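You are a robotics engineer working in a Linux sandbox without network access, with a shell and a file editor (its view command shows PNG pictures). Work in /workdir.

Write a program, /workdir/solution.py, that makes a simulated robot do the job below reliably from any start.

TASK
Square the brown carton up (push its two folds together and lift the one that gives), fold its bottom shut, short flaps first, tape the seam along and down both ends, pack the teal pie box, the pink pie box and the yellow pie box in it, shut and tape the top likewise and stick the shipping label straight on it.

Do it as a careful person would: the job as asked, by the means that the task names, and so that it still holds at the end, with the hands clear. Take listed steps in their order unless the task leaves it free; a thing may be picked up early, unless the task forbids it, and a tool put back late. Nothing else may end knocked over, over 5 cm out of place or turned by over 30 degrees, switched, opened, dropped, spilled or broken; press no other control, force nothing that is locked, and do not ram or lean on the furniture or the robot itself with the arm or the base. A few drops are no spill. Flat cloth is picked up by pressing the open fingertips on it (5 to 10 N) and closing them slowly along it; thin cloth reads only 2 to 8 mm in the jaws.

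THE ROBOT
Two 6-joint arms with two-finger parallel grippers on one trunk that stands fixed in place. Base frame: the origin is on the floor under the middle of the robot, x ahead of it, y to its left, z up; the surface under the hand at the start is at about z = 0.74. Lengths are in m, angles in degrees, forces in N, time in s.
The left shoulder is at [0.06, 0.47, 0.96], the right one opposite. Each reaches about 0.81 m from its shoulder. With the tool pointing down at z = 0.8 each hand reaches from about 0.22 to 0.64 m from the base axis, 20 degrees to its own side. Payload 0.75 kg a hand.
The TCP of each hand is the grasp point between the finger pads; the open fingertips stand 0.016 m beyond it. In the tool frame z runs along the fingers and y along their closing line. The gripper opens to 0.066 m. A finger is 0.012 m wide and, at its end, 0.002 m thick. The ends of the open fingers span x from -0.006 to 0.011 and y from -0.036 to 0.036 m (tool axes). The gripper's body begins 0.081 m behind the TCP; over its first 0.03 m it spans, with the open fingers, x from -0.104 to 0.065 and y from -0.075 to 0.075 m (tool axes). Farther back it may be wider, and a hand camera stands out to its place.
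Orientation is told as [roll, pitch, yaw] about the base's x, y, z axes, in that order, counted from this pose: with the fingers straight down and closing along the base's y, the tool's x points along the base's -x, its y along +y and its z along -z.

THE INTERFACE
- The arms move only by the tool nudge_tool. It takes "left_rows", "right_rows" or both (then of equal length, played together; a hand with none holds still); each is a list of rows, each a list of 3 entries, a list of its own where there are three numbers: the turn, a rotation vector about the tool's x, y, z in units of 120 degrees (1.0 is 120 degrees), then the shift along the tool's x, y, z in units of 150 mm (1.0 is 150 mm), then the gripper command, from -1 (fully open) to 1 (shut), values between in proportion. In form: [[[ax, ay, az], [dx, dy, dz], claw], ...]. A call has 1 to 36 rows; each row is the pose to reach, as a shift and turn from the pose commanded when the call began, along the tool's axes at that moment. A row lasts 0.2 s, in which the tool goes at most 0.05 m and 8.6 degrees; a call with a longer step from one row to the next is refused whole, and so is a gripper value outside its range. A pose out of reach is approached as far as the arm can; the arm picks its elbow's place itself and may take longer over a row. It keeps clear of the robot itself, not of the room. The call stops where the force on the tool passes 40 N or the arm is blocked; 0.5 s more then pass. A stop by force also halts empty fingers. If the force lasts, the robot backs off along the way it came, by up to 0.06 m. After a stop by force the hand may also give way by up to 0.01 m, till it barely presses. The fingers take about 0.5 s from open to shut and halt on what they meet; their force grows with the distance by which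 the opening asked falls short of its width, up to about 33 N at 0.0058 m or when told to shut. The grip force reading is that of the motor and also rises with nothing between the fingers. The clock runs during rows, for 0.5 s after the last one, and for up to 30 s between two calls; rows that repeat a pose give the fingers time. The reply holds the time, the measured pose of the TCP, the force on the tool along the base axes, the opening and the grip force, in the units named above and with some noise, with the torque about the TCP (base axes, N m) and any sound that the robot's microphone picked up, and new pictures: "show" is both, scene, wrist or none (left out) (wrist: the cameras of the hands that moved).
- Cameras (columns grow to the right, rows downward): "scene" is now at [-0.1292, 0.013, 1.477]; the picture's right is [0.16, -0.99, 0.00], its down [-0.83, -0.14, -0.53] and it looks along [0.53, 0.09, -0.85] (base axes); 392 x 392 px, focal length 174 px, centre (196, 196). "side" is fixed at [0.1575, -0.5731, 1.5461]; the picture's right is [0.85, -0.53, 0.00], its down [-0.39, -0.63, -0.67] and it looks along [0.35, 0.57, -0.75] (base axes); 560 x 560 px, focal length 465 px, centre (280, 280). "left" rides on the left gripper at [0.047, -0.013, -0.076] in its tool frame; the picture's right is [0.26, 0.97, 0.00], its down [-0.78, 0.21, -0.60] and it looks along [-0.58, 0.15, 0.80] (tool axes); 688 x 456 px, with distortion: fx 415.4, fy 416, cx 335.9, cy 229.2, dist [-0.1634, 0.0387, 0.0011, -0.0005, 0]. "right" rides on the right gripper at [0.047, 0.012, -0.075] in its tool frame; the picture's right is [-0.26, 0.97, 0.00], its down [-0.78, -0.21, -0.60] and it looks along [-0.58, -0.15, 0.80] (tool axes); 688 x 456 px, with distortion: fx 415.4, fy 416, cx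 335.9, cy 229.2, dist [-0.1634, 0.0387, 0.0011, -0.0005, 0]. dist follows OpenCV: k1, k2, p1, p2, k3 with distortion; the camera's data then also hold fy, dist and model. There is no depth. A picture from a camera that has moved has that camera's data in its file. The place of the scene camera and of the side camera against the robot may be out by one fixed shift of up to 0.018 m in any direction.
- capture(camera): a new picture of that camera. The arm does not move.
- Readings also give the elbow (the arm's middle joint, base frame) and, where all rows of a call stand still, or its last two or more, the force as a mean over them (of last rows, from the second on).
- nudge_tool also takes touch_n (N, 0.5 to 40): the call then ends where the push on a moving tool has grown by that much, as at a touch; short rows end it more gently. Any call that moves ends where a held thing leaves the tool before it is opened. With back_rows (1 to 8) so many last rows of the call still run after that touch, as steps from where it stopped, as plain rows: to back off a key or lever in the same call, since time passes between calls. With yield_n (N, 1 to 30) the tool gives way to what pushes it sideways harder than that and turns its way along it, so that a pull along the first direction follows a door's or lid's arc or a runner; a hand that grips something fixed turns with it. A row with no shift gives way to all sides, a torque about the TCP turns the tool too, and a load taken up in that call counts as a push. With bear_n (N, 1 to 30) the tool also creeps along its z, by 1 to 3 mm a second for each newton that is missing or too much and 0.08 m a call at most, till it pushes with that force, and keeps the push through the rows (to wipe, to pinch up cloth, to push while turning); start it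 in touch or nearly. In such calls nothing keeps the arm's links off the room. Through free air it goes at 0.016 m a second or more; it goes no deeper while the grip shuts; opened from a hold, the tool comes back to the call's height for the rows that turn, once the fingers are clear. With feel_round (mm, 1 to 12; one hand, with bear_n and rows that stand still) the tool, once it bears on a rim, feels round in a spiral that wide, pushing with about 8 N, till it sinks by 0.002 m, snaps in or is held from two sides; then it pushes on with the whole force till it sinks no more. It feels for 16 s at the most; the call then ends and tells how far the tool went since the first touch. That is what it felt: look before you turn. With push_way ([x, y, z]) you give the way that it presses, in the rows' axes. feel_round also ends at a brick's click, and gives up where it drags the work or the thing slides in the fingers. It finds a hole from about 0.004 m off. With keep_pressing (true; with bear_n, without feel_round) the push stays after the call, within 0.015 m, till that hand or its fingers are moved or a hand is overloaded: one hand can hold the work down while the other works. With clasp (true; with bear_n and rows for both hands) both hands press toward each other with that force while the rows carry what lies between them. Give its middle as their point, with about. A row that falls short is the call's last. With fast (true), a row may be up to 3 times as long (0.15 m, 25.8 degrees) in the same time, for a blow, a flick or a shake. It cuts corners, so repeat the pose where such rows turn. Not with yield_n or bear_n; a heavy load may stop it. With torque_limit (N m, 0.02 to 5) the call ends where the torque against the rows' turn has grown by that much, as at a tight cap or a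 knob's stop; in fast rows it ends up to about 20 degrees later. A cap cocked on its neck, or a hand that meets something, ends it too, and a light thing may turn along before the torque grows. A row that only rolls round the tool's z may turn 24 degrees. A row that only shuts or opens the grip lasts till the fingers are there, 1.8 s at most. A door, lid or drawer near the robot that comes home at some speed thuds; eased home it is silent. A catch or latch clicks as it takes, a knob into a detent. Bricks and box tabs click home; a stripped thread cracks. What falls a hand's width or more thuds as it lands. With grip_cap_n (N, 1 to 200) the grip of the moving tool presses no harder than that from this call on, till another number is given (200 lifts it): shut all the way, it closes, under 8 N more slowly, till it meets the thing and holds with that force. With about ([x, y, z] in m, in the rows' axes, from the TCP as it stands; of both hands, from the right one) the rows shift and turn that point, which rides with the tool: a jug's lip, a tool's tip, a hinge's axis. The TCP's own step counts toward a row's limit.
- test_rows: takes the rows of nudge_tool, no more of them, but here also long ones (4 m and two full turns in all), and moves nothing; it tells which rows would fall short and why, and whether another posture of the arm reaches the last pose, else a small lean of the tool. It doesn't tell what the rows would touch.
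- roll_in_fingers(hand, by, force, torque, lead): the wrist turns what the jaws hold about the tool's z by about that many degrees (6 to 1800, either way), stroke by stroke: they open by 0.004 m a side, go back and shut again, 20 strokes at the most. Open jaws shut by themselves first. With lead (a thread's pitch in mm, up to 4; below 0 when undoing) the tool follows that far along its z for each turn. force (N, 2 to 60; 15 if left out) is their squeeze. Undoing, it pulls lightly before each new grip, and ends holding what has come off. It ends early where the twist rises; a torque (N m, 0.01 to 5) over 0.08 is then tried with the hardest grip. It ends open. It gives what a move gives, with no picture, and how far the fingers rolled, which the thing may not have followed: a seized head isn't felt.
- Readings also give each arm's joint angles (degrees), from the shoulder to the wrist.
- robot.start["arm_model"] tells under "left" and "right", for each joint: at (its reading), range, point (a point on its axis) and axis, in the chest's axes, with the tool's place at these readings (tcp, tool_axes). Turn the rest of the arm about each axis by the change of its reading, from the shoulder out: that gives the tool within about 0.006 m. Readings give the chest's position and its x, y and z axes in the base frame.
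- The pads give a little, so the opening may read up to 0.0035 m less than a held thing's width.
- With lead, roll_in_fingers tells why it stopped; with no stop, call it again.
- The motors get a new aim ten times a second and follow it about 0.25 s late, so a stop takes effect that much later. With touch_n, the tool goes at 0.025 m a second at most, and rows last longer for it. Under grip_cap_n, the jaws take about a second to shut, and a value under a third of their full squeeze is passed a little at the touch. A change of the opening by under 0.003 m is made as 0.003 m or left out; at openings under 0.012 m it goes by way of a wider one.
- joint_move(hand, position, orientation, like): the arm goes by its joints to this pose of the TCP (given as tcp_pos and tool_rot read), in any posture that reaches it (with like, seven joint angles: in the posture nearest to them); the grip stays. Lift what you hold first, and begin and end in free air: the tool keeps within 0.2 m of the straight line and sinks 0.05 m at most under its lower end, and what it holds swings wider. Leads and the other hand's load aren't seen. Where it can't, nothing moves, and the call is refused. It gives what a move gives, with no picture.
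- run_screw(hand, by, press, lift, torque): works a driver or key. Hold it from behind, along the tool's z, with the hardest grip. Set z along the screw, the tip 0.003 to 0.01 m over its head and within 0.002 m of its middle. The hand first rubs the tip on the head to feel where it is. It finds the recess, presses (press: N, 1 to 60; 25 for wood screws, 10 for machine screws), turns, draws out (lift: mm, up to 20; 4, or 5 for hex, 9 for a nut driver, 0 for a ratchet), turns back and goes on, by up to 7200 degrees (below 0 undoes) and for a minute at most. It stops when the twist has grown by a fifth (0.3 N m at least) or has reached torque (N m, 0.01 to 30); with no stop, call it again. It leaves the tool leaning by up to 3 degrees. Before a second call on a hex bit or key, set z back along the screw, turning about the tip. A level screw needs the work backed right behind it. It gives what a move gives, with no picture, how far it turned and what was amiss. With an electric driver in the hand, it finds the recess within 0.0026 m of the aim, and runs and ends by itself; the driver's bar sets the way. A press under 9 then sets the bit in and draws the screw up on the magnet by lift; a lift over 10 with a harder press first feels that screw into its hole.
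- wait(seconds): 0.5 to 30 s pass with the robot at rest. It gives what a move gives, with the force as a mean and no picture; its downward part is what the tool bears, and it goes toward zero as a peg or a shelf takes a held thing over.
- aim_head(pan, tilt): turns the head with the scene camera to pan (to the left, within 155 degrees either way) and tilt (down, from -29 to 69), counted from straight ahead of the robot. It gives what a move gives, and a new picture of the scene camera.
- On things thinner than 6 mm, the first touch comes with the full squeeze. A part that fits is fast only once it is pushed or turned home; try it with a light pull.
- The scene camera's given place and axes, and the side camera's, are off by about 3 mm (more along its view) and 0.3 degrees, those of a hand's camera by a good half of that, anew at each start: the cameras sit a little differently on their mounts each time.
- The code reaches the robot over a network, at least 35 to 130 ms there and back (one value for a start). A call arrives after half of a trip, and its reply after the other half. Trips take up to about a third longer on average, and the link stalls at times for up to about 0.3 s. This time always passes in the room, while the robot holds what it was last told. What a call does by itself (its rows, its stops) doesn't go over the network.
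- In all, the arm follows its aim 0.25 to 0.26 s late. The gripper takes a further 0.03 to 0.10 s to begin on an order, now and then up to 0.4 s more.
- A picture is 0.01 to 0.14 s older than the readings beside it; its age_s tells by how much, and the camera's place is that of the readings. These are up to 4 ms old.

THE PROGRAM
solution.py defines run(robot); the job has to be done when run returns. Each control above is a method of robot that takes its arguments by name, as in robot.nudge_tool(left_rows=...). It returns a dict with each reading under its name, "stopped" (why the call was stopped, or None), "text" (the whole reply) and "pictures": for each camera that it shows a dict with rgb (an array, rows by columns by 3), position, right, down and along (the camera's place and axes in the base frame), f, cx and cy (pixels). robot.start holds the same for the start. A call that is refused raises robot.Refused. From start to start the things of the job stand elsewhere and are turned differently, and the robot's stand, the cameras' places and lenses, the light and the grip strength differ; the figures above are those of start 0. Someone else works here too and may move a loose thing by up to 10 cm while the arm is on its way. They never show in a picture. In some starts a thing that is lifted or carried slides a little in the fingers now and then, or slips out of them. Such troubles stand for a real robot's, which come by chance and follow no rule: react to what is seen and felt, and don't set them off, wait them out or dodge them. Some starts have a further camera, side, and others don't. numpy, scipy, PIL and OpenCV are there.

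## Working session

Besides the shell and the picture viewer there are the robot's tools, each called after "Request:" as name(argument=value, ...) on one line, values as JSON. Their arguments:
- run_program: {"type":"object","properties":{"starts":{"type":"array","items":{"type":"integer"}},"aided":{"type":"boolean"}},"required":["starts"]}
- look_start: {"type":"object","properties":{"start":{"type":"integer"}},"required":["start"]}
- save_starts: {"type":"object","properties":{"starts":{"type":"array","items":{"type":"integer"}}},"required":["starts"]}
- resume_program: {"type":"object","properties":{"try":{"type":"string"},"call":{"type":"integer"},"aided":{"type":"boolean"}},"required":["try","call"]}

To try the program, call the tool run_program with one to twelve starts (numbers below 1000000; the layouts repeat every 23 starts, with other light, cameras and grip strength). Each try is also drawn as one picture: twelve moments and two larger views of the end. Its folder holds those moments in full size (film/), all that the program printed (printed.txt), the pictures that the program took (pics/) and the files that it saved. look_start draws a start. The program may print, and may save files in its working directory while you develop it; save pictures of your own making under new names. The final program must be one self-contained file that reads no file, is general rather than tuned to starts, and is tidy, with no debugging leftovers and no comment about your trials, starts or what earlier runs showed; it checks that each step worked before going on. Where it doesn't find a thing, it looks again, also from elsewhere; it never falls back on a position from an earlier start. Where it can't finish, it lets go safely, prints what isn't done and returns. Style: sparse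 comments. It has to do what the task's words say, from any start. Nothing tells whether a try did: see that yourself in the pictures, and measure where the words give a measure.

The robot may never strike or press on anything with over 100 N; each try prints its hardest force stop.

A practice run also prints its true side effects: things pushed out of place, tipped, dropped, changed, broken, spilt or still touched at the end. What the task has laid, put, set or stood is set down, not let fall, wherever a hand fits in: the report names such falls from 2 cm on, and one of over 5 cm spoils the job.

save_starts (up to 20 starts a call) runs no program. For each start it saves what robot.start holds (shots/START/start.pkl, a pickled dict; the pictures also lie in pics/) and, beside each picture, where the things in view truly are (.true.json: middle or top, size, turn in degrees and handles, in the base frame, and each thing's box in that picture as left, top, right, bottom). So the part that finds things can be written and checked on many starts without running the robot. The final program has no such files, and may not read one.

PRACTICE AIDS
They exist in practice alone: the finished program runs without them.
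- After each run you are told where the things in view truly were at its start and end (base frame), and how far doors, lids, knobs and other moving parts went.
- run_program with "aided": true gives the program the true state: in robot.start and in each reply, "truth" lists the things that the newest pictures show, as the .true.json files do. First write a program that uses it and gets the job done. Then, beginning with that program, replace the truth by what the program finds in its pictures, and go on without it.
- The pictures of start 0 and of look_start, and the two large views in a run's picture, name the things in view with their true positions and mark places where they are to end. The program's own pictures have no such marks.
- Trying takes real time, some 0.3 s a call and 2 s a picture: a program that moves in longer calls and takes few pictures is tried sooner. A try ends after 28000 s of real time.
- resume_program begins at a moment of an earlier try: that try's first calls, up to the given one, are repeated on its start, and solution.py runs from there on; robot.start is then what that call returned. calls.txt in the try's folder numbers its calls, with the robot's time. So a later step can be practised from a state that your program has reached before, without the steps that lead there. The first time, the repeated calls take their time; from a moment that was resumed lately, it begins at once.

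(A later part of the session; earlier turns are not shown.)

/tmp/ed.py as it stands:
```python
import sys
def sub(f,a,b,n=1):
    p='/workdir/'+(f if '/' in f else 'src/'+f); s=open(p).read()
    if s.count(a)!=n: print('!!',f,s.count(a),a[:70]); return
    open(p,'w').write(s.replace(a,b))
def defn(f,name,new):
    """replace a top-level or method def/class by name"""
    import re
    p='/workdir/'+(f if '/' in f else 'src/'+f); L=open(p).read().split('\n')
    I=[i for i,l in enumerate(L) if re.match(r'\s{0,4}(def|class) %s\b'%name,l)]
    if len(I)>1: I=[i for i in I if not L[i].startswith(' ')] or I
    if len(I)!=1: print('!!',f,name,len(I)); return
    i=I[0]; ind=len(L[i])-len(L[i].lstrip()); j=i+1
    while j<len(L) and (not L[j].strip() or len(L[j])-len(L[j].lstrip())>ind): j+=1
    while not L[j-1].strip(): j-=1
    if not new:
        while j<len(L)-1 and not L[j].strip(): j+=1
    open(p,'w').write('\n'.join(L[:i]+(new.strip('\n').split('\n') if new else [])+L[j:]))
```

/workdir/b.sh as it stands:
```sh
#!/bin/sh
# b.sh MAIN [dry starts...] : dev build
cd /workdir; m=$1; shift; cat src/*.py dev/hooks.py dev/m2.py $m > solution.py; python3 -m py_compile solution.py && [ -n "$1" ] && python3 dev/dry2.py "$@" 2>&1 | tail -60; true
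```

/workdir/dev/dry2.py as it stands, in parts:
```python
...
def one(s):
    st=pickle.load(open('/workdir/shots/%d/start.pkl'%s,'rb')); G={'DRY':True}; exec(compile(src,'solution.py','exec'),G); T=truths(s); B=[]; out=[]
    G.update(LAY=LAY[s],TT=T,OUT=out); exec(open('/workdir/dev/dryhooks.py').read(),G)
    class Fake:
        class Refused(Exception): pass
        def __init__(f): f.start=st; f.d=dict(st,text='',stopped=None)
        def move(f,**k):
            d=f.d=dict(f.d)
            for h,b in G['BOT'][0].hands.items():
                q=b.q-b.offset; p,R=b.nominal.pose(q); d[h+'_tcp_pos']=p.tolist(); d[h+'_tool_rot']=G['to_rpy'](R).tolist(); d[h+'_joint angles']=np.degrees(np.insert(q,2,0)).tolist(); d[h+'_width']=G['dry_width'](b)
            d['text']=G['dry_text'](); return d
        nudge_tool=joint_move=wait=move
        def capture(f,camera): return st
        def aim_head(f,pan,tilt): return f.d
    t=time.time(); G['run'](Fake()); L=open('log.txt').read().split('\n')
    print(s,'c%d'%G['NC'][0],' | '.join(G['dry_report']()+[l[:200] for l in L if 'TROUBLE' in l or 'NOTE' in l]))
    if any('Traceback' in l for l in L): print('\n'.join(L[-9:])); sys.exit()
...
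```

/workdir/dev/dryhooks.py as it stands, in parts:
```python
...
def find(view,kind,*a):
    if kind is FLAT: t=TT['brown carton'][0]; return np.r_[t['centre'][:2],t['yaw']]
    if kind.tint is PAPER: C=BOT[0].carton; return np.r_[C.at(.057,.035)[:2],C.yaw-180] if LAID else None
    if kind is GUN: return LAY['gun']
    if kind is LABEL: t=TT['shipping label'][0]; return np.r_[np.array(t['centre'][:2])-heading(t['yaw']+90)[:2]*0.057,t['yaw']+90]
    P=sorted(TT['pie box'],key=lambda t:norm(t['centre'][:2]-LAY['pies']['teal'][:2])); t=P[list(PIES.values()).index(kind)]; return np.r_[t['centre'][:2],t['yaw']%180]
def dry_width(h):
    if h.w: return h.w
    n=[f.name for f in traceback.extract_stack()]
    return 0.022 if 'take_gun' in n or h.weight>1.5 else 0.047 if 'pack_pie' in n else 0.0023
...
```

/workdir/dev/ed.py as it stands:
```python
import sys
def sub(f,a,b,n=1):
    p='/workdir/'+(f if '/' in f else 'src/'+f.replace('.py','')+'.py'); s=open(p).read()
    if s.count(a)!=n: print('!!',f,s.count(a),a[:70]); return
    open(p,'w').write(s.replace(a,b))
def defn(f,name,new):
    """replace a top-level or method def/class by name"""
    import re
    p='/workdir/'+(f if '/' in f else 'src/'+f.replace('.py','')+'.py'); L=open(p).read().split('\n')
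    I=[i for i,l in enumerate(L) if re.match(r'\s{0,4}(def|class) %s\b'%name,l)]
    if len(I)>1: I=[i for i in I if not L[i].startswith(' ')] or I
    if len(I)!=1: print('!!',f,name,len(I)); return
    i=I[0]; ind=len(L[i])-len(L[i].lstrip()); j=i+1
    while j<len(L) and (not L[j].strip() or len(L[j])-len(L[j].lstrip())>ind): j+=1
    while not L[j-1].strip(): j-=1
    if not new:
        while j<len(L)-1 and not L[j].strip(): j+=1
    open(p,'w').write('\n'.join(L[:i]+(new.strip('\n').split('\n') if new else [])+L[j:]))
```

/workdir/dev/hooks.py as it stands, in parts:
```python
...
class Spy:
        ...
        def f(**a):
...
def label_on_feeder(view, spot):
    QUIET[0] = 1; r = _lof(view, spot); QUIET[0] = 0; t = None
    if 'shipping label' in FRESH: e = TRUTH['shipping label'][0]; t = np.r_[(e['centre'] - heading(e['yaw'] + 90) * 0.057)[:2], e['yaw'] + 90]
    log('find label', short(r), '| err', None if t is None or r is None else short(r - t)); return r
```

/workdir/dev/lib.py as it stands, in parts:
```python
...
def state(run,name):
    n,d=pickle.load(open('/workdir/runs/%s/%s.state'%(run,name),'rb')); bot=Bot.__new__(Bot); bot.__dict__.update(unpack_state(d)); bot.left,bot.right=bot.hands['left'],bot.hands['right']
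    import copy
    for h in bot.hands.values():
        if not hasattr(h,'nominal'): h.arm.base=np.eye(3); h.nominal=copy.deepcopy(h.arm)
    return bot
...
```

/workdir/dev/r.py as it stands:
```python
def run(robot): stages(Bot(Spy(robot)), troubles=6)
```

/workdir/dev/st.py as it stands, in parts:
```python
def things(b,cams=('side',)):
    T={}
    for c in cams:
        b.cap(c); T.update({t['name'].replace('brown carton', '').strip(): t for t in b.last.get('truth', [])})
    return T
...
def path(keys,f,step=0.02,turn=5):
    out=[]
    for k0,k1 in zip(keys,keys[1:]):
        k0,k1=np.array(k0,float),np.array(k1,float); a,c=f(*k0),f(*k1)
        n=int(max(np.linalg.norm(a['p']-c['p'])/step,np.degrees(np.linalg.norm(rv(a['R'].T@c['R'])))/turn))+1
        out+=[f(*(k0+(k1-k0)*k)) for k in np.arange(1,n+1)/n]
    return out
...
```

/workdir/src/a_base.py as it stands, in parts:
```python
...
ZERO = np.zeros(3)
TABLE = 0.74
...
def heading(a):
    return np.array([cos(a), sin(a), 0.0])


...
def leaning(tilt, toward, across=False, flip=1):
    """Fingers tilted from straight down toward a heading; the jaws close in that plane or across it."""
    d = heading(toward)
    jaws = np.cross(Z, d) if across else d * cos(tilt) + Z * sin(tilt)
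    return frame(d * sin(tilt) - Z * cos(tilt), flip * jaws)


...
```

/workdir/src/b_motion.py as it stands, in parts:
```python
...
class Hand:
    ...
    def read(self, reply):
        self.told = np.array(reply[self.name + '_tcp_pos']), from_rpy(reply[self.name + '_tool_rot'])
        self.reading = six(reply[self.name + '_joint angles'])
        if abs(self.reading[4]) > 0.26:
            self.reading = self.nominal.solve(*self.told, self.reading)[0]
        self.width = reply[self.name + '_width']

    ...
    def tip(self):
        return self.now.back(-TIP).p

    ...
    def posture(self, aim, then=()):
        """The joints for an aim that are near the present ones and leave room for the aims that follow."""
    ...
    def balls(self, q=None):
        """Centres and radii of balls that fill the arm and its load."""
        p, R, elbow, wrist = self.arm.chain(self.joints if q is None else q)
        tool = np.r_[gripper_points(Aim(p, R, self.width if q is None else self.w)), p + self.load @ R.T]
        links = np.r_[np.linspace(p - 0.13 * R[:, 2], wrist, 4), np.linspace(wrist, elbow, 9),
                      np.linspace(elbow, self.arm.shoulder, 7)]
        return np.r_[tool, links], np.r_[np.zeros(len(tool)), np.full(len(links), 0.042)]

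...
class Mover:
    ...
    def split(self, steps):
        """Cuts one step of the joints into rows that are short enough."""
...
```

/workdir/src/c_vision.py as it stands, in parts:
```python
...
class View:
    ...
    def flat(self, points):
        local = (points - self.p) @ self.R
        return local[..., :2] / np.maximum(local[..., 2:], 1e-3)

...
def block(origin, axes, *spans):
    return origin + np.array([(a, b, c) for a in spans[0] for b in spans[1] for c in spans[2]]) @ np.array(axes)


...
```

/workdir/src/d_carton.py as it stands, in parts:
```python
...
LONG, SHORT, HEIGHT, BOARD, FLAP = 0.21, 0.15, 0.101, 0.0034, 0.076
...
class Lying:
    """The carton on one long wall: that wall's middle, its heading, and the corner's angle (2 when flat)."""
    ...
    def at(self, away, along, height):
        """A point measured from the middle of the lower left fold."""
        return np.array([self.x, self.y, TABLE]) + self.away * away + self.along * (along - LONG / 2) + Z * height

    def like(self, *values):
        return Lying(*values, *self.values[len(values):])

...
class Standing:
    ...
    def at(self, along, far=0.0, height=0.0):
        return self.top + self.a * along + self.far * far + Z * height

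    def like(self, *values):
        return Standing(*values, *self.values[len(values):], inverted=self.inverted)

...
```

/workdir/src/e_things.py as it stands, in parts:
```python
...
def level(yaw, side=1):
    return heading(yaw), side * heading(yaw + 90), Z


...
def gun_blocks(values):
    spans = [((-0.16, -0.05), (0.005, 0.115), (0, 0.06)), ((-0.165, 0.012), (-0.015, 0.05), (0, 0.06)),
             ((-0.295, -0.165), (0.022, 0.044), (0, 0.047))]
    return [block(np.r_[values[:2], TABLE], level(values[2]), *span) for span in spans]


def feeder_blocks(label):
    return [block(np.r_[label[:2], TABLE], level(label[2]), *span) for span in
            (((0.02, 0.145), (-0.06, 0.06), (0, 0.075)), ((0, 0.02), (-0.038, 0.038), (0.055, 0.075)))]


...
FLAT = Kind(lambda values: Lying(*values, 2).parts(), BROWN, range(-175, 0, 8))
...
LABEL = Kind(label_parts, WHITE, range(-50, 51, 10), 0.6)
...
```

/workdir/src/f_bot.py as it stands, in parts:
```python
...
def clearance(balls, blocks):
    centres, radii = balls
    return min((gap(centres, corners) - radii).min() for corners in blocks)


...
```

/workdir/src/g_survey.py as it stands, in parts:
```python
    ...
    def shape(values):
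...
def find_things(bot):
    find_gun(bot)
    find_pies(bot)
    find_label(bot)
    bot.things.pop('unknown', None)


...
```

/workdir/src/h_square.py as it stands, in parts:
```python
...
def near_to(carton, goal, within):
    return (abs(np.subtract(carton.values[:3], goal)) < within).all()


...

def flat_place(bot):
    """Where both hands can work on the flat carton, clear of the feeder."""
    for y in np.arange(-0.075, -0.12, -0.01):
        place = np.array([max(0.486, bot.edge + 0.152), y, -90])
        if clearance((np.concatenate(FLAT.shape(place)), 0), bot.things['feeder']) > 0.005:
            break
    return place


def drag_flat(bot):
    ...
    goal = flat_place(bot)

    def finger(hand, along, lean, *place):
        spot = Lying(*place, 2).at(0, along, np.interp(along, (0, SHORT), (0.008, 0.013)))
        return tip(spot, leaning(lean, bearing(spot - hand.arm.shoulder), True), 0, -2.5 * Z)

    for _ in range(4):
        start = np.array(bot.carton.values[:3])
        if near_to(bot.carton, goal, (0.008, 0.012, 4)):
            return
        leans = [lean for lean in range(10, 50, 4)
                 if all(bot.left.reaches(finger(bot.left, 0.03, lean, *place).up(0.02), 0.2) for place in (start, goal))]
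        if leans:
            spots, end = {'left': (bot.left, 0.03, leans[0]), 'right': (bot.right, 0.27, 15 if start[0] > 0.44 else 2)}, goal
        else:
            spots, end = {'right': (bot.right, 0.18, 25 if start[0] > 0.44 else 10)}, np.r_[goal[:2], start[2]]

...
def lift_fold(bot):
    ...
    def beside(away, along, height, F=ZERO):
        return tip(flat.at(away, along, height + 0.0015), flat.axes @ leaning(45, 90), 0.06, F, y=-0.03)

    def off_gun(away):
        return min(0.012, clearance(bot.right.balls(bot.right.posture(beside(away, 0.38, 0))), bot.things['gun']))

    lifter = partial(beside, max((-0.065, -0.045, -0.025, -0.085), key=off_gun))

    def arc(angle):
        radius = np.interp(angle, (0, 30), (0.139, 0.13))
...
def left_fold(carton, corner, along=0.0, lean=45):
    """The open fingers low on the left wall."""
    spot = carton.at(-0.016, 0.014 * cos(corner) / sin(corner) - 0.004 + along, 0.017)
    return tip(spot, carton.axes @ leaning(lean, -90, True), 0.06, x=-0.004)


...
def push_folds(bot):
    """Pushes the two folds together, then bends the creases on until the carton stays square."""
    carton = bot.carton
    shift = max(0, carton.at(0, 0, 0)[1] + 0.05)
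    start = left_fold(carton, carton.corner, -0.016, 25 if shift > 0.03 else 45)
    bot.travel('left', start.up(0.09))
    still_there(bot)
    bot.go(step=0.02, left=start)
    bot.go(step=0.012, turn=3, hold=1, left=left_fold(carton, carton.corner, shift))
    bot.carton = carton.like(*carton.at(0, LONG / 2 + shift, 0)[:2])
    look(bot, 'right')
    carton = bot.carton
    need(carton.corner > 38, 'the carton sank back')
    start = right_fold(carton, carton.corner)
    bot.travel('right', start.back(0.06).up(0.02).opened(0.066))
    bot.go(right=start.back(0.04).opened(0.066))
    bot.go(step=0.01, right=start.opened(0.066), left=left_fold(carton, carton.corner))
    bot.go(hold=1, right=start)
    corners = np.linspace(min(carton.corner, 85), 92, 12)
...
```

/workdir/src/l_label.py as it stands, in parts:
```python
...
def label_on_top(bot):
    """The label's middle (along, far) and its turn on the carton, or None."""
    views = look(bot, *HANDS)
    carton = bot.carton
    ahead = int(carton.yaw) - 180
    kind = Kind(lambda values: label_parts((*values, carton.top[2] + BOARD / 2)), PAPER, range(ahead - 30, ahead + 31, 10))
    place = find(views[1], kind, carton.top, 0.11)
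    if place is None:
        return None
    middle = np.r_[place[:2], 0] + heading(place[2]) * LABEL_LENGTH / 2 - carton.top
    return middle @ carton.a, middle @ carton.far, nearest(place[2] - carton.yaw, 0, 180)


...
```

```bash
cd /workdir && python3 - <<'E'
exec(open('/workdir/dev/ed.py').read())
defn('h_square','flat_place','''def flat_place(bot):
    """Where both hands can work on the flat carton; it is turned and shifted as far as the feeder makes it."""
    for y in np.arange(-0.075, -0.12, -0.002):
        place = np.array([max(0.486, bot.edge + 0.152), y, np.interp(y, (-0.081, -0.075), (-99, -90))])
        if clearance((np.concatenate(FLAT.shape(place)), 0), bot.things['feeder']) > 0.005:
            break
    return place
''')
sub('e_things','''def feeder_blocks(''','''def tray_blocks(gun):
    return [block(np.r_[gun[:2], TABLE], level(gun[2]), (-0.312, 0.028), (-0.031, 0.129), (0, 0.011))]


def feeder_blocks(''')
s=open('dev/dryhooks.py').read()
s=s.replace("def dry_width","def label_on_feeder(v,s): return find(v,LABEL)\ndef dry_width"); open('dev/dryhooks.py','w').write(s)
E
cat > /tmp/a.py <<'E'
exec(open('/workdir/dev/lib.py').read())
for L in range(23):
    r=sorted(os.path.basename(os.path.dirname(f)) for f in glob.glob('/workdir/runs/*/find_things.state') if int(f.split('start')[1].split('/')[0])%23==L)[-1]
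    bot=state(r,'find_things'); tray=tray_blocks(bot.gun); bot.things['feeder']=feeder_blocks(bot.label); bot.things['gun']=gun_blocks(bot.gun)
    place=flat_place(bot); flat=Lying(*place,2); o2=[]
    for lean in (45,40):
        for away in (-.085,-.065,-.045,-.025):
            b=tip(flat.at(away,.38,.0015), flat.axes @ leaning(lean, 90), 0.06, ZERO, y=-0.03); bot.right.w=.06; q=bot.right.posture(b); B=bot.right.balls(q); low=B[0][B[0][:,2]<TABLE+.012]
            o2+=['%3.0f/%3.0f'%(1e3*clearance((low,0),tray),1e3*clearance(B,bot.things['gun']))]
    print('%2d'%L,place,*o2)
E
python3 /tmp/a.py
```

```text
 0 [  0.486  -0.075 -90.   ]  87/ 25  78/ 25  70/ 25  62/  7  87/ 32  79/ 31  71/ 27  62/  7
 1 [  0.486  -0.075 -90.   ]  74/ 27  70/ 26  67/ 25  63/ 25  74/ 36  71/ 34  67/ 33  63/ 31
 2 [  0.486  -0.075 -90.   ]  71/ 38  71/ 36  71/ 36  71/ 36  71/ 47  71/ 46  71/ 46  71/ 46
 3 [  0.486  -0.075 -90.   ]  25/ 16  27/ 16  30/ 19  33/ 22  26/ 23  28/ 23  31/ 26  34/ 29
 4 [  0.486  -0.083 -99.   ]  19/  7  22/ 11  26/ 14  29/ 18  19/ 16  23/ 19  26/ 22  30/ 25
 5 [  0.486  -0.075 -90.   ]   8/  2  11/  2  15/  4  18/  7   9/  9  12/ 12  15/ 14  19/ 16
 6 [  0.486  -0.075 -90.   ]  39/ 29  41/ 28  43/ 28  46/ 28  39/ 35  41/ 36  44/ 37  46/ 38
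 7 [  0.486  -0.075 -90.   ]  15/  6  21/ 12  28/ 18  35/ -0  15/ 15  22/ 20  28/ 20  35/  1
 8 [  0.486  -0.075 -90.   ]   9/  2  14/  3  18/  3  23/-15  10/ 10  14/ 13  19/  4  23/-12
 9 [  0.486  -0.075 -90.   ]   6/  2  11/  2  15/  4  19/  8   7/  7  11/ 12  16/ 14  20/ 17
10 [  0.486  -0.075 -90.   ] 100/ 55 100/ 40  99/ 23  98/ 16 101/ 61 100/ 42 100/ 27  99/ 20
11 [  0.486  -0.075 -90.   ] 121/ 45 120/ 38 120/ 37 119/ 37 121/ 49 121/ 43 120/ 42 120/ 42
12 [  0.486  -0.075 -90.   ]  48/ 37  53/ 42  58/ 46  63/ 33  48/ 43  53/ 48  59/ 53  64/ 35
13 [  0.486  -0.075 -90.   ]  44/ 26  40/ 25  36/ 25  33/ 21  44/ 32  40/ 31  37/ 31  33/ 28
14 [  0.486  -0.075 -90.   ]  78/ 14  73/ -4  68/-11  63/-11  78/ 14  73/ -2  68/ -2  63/ -7
15 [  0.486  -0.075 -90.   ] 120/ 39 121/ 39 122/ 39 122/ 40 120/ 44 121/ 44 122/ 44 123/ 44
16 [  0.486  -0.075 -90.   ]  66/ 25  72/  7  78/  4  83/  6  67/ 27  72/ 10  78/  9  84/ 10
17 [  0.486  -0.081 -99.   ]  13/  3  12/  4  16/  5  21/  9  13/ 14  13/ 14  17/ 15  21/ 18
18 [  0.486  -0.075 -90.   ]  49/ 38  52/ 45  60/ 53  68/ 51  50/ 44  53/ 50  60/ 58  68/ 54
19 [  0.486  -0.075 -90.   ]  82/ 36  80/ 35  78/ 18  76/ -1  83/ 46  81/ 38  79/ 18  76/ -2
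20 [  0.486  -0.075 -90.   ]  22/ 11  22/ 11  22/ 11  22/ -4  23/ 19  23/ 19  23/ 16  23/ -4
21 [  0.486  -0.075 -90.   ]  21/ 10  21/ 10  21/ 10  21/  1  22/ 19  22/ 19  22/ 18  21/  1
22 [  0.486  -0.075 -90.   ]  23/ 12  23/ 12  23/ 11  22/ -6  23/ 20  23/ 20  23/ 14  23/ -6
```

```bash
cd /workdir && python3 - <<'E'
exec(open('/workdir/dev/ed.py').read())
sub('h_square','''    def off_gun(away):
        return min(0.012, clearance(bot.right.balls(bot.right.posture(beside(away, 0.38, 0))), bot.things['gun']))

    lifter = partial(beside, max((-0.065, -0.045, -0.025, -0.085), key=off_gun))
''','''    def off_gun(away):
        hand = bot.right.balls(bot.right.posture(beside(away, 0.38, 0)))
        return min(0.012, clearance(hand, bot.things['gun']), clearance((flat.at(away, 0.39, 0), 0), tray_blocks(bot.gun)))

    lifter = partial(beside, max((-0.065, -0.045, -0.025, -0.085), key=off_gun))
''')
sub('h_square',"if near_to(bot.carton, goal, (0.008, 0.012, 4)):","if near_to(bot.carton, goal + [0, 0.003, 0], (0.008, 0.009, 4)):")
E
grep -h "look square_up" runs/08[58]*/log.txt | awk '$9==2' | cut -c1-100 | head -30; ./b.sh dev/r.py 4 17 0
```

```text
The carton is packed, taped and labelled.
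4 c638 T/calibrati:1156 relbow 24 | calibrati:1157 relbow 24 | T/calibrati:1160 relbow 28 | T/look:1305 lelbow 24 | T/push_fold:1504 lelbow 28 | push_fold:1507 l:feeder 2 llim2 65 | push_fold:1515 llim2 65 | push_fold:1518 llim2 65 | push_fold:1521 l:feeder 2 | T/hold_flap:1750 lelbow 25 | hold_flap:1751 lelbow 31 | take_gun:1873 r:gun -11 | take_pie:2255 l:teal -16 l:pink -16 l:yellow -16 | pack_pie:2294 lelbow 26 | pack_pie:2296 lelbow 30 | pack_pie:2305 lelbow 30 | take_gun:1873b r:gun -11 | take_labe:2375 l:feeder -6 | take_labe:2377 l:feeder -2 | T/lay_label:2405 lsing 79 | T/press_lab:2390 relbow 32
The carton is packed, taped and labelled.
17 c639 T/look:1305 lelbow 30 | push_fold:1507 l:feeder -6 llim2 71 | push_fold:1515 llim2 71 l:feeder 1 | push_fold:1518 llim2 71 l:feeder -5 | push_fold:1521 l:feeder -5 | T/hold_flap:1750 lelbow 25 | hold_flap:1751 lelbow 31 | take_gun:1873 r:gun -11 | take_pie:2255 l:teal -16 l:pink -16 l:yellow -16 | take_gun:1873b r:gun -11 | take_labe:2375 l:feeder -6 | take_labe:2377 l:feeder -2 | T/press_lab:2390 relbow 32
The carton is packed, taped and labelled.
0 c648 T/look:1305 lelbow 31 | T/hold_flap:1750 lelbow 25 | hold_flap:1751 lelbow 31 | take_gun:1873 r:gun -11 | take_pie:2255 l:teal -16 l:pink -16 l:yellow -16 | take_gun:1873b r:gun -11 | take_labe:2375 l:feeder -6 | take_labe:2377 l:feeder -2 | T/press_lab:2390 relbow 32
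```

```bash
cd /workdir && python3 - <<'E'
exec(open('/workdir/dev/ed.py').read())
sub('h_square','''    carton = bot.carton
    shift = max(0, carton.at(0, 0, 0)[1] + 0.05)
''','''    fold, yaw = bot.carton.at(0, 0, 0), max(bot.carton.yaw, -91)
    carton = bot.carton.like(*(fold + heading(yaw) * LONG / 2)[:2], yaw)
    shift = max(0, fold[1] + 0.05)
''')
E
./b.sh dev/r.py 4 17 | cut -c1-300
```

```text
The carton is packed, taped and labelled.
4 c638 T/calibrati:1156 relbow 24 | calibrati:1157 relbow 24 | T/calibrati:1160 relbow 28 | T/look:1305 lelbow 24 | T/push_fold:1505 lelbow 28 | push_fold:1508 l:feeder 3 | push_fold:1522 l:feeder 3 | T/hold_flap:1751 lelbow 25 | hold_flap:1752 lelbow 31 | take_gun:1874 r:gun -11 | take_pie:2256 l:t
The carton is packed, taped and labelled.
17 c639 T/look:1305 lelbow 30 | push_fold:1508 l:feeder -5 | push_fold:1516 l:feeder -5 | push_fold:1519 l:feeder -5 | push_fold:1522 l:feeder -5 | T/hold_flap:1751 lelbow 25 | hold_flap:1752 lelbow 31 | take_gun:1874 r:gun -11 | take_pie:2256 l:teal -16 l:pink -16 l:yellow -16 | take_gun:1874b r:gu
```

```bash
cd /workdir && python3 - <<'E'
exec(open('/workdir/dev/ed.py').read())
sub('h_square','''    fold, yaw = bot.carton.at(0, 0, 0), max(bot.carton.yaw, -91)
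    carton = bot.carton.like(*(fold + heading(yaw) * LONG / 2)[:2], yaw)
    shift = max(0, fold[1] + 0.05)
    start = left_fold(carton, carton.corner, -0.016, 25 if shift > 0.03 else 45)
''','''    carton, yaw = bot.carton, max(bot.carton.yaw, -91)
    shift = max(0, carton.at(0, 0, 0)[1] + 0.05)
    here, there = (carton.like(*(carton.at(0, by, 0) + heading(yaw) * LONG / 2)[:2], yaw) for by in (0, shift))
    start = left_fold(here, carton.corner, -0.018, 25 if shift > 0.03 else 45)
''')
sub('h_square','''left=left_fold(carton, carton.corner, shift))
    bot.carton = carton.like(*carton.at(0, LONG / 2 + shift, 0)[:2])
''','''left=left_fold(there, carton.corner))
    bot.carton = there
''')
defn('h_square','flat_place','''def flat_place(bot):
    """Where both hands can work on the flat carton; it is turned and shifted as far as the feeder makes it."""
    for y in np.arange(-0.075, -0.12, -0.002):
        turn = np.interp(y, (-0.081, -0.075), (9, 0))
        place = np.array([max(0.486 - 0.001 * turn, bot.edge + 0.152), y, -90 - turn])
        if clearance((np.concatenate(FLAT.shape(place)), 0), bot.things['feeder']) > 0.005:
            break
    return place
''')
E
./b.sh dev/r.py 4 17 | cut -c1-300
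```

```text
The carton is packed, taped and labelled.
4 c638 T/calibrati:1156 relbow 24 | calibrati:1157 relbow 24 | T/calibrati:1160 relbow 28 | T/look:1305 lelbow 29 | T/hold_flap:1752 lelbow 25 | hold_flap:1753 lelbow 31 | take_gun:1875 r:gun -11 | take_pie:2257 l:teal -16 l:pink -16 l:yellow -16 | pack_pie:2296 lelbow 26 | pack_pie:2298 lelbow 30 |
The carton is packed, taped and labelled.
17 c639 T/look:1305 lelbow 30 | T/hold_flap:1752 lelbow 25 | hold_flap:1753 lelbow 31 | take_gun:1875 r:gun -11 | take_pie:2257 l:teal -16 l:pink -16 l:yellow -16 | take_gun:1875b r:gun -11 | take_labe:2377 l:feeder -6 | take_labe:2379 l:feeder -2 | T/press_lab:2392 relbow 32
```

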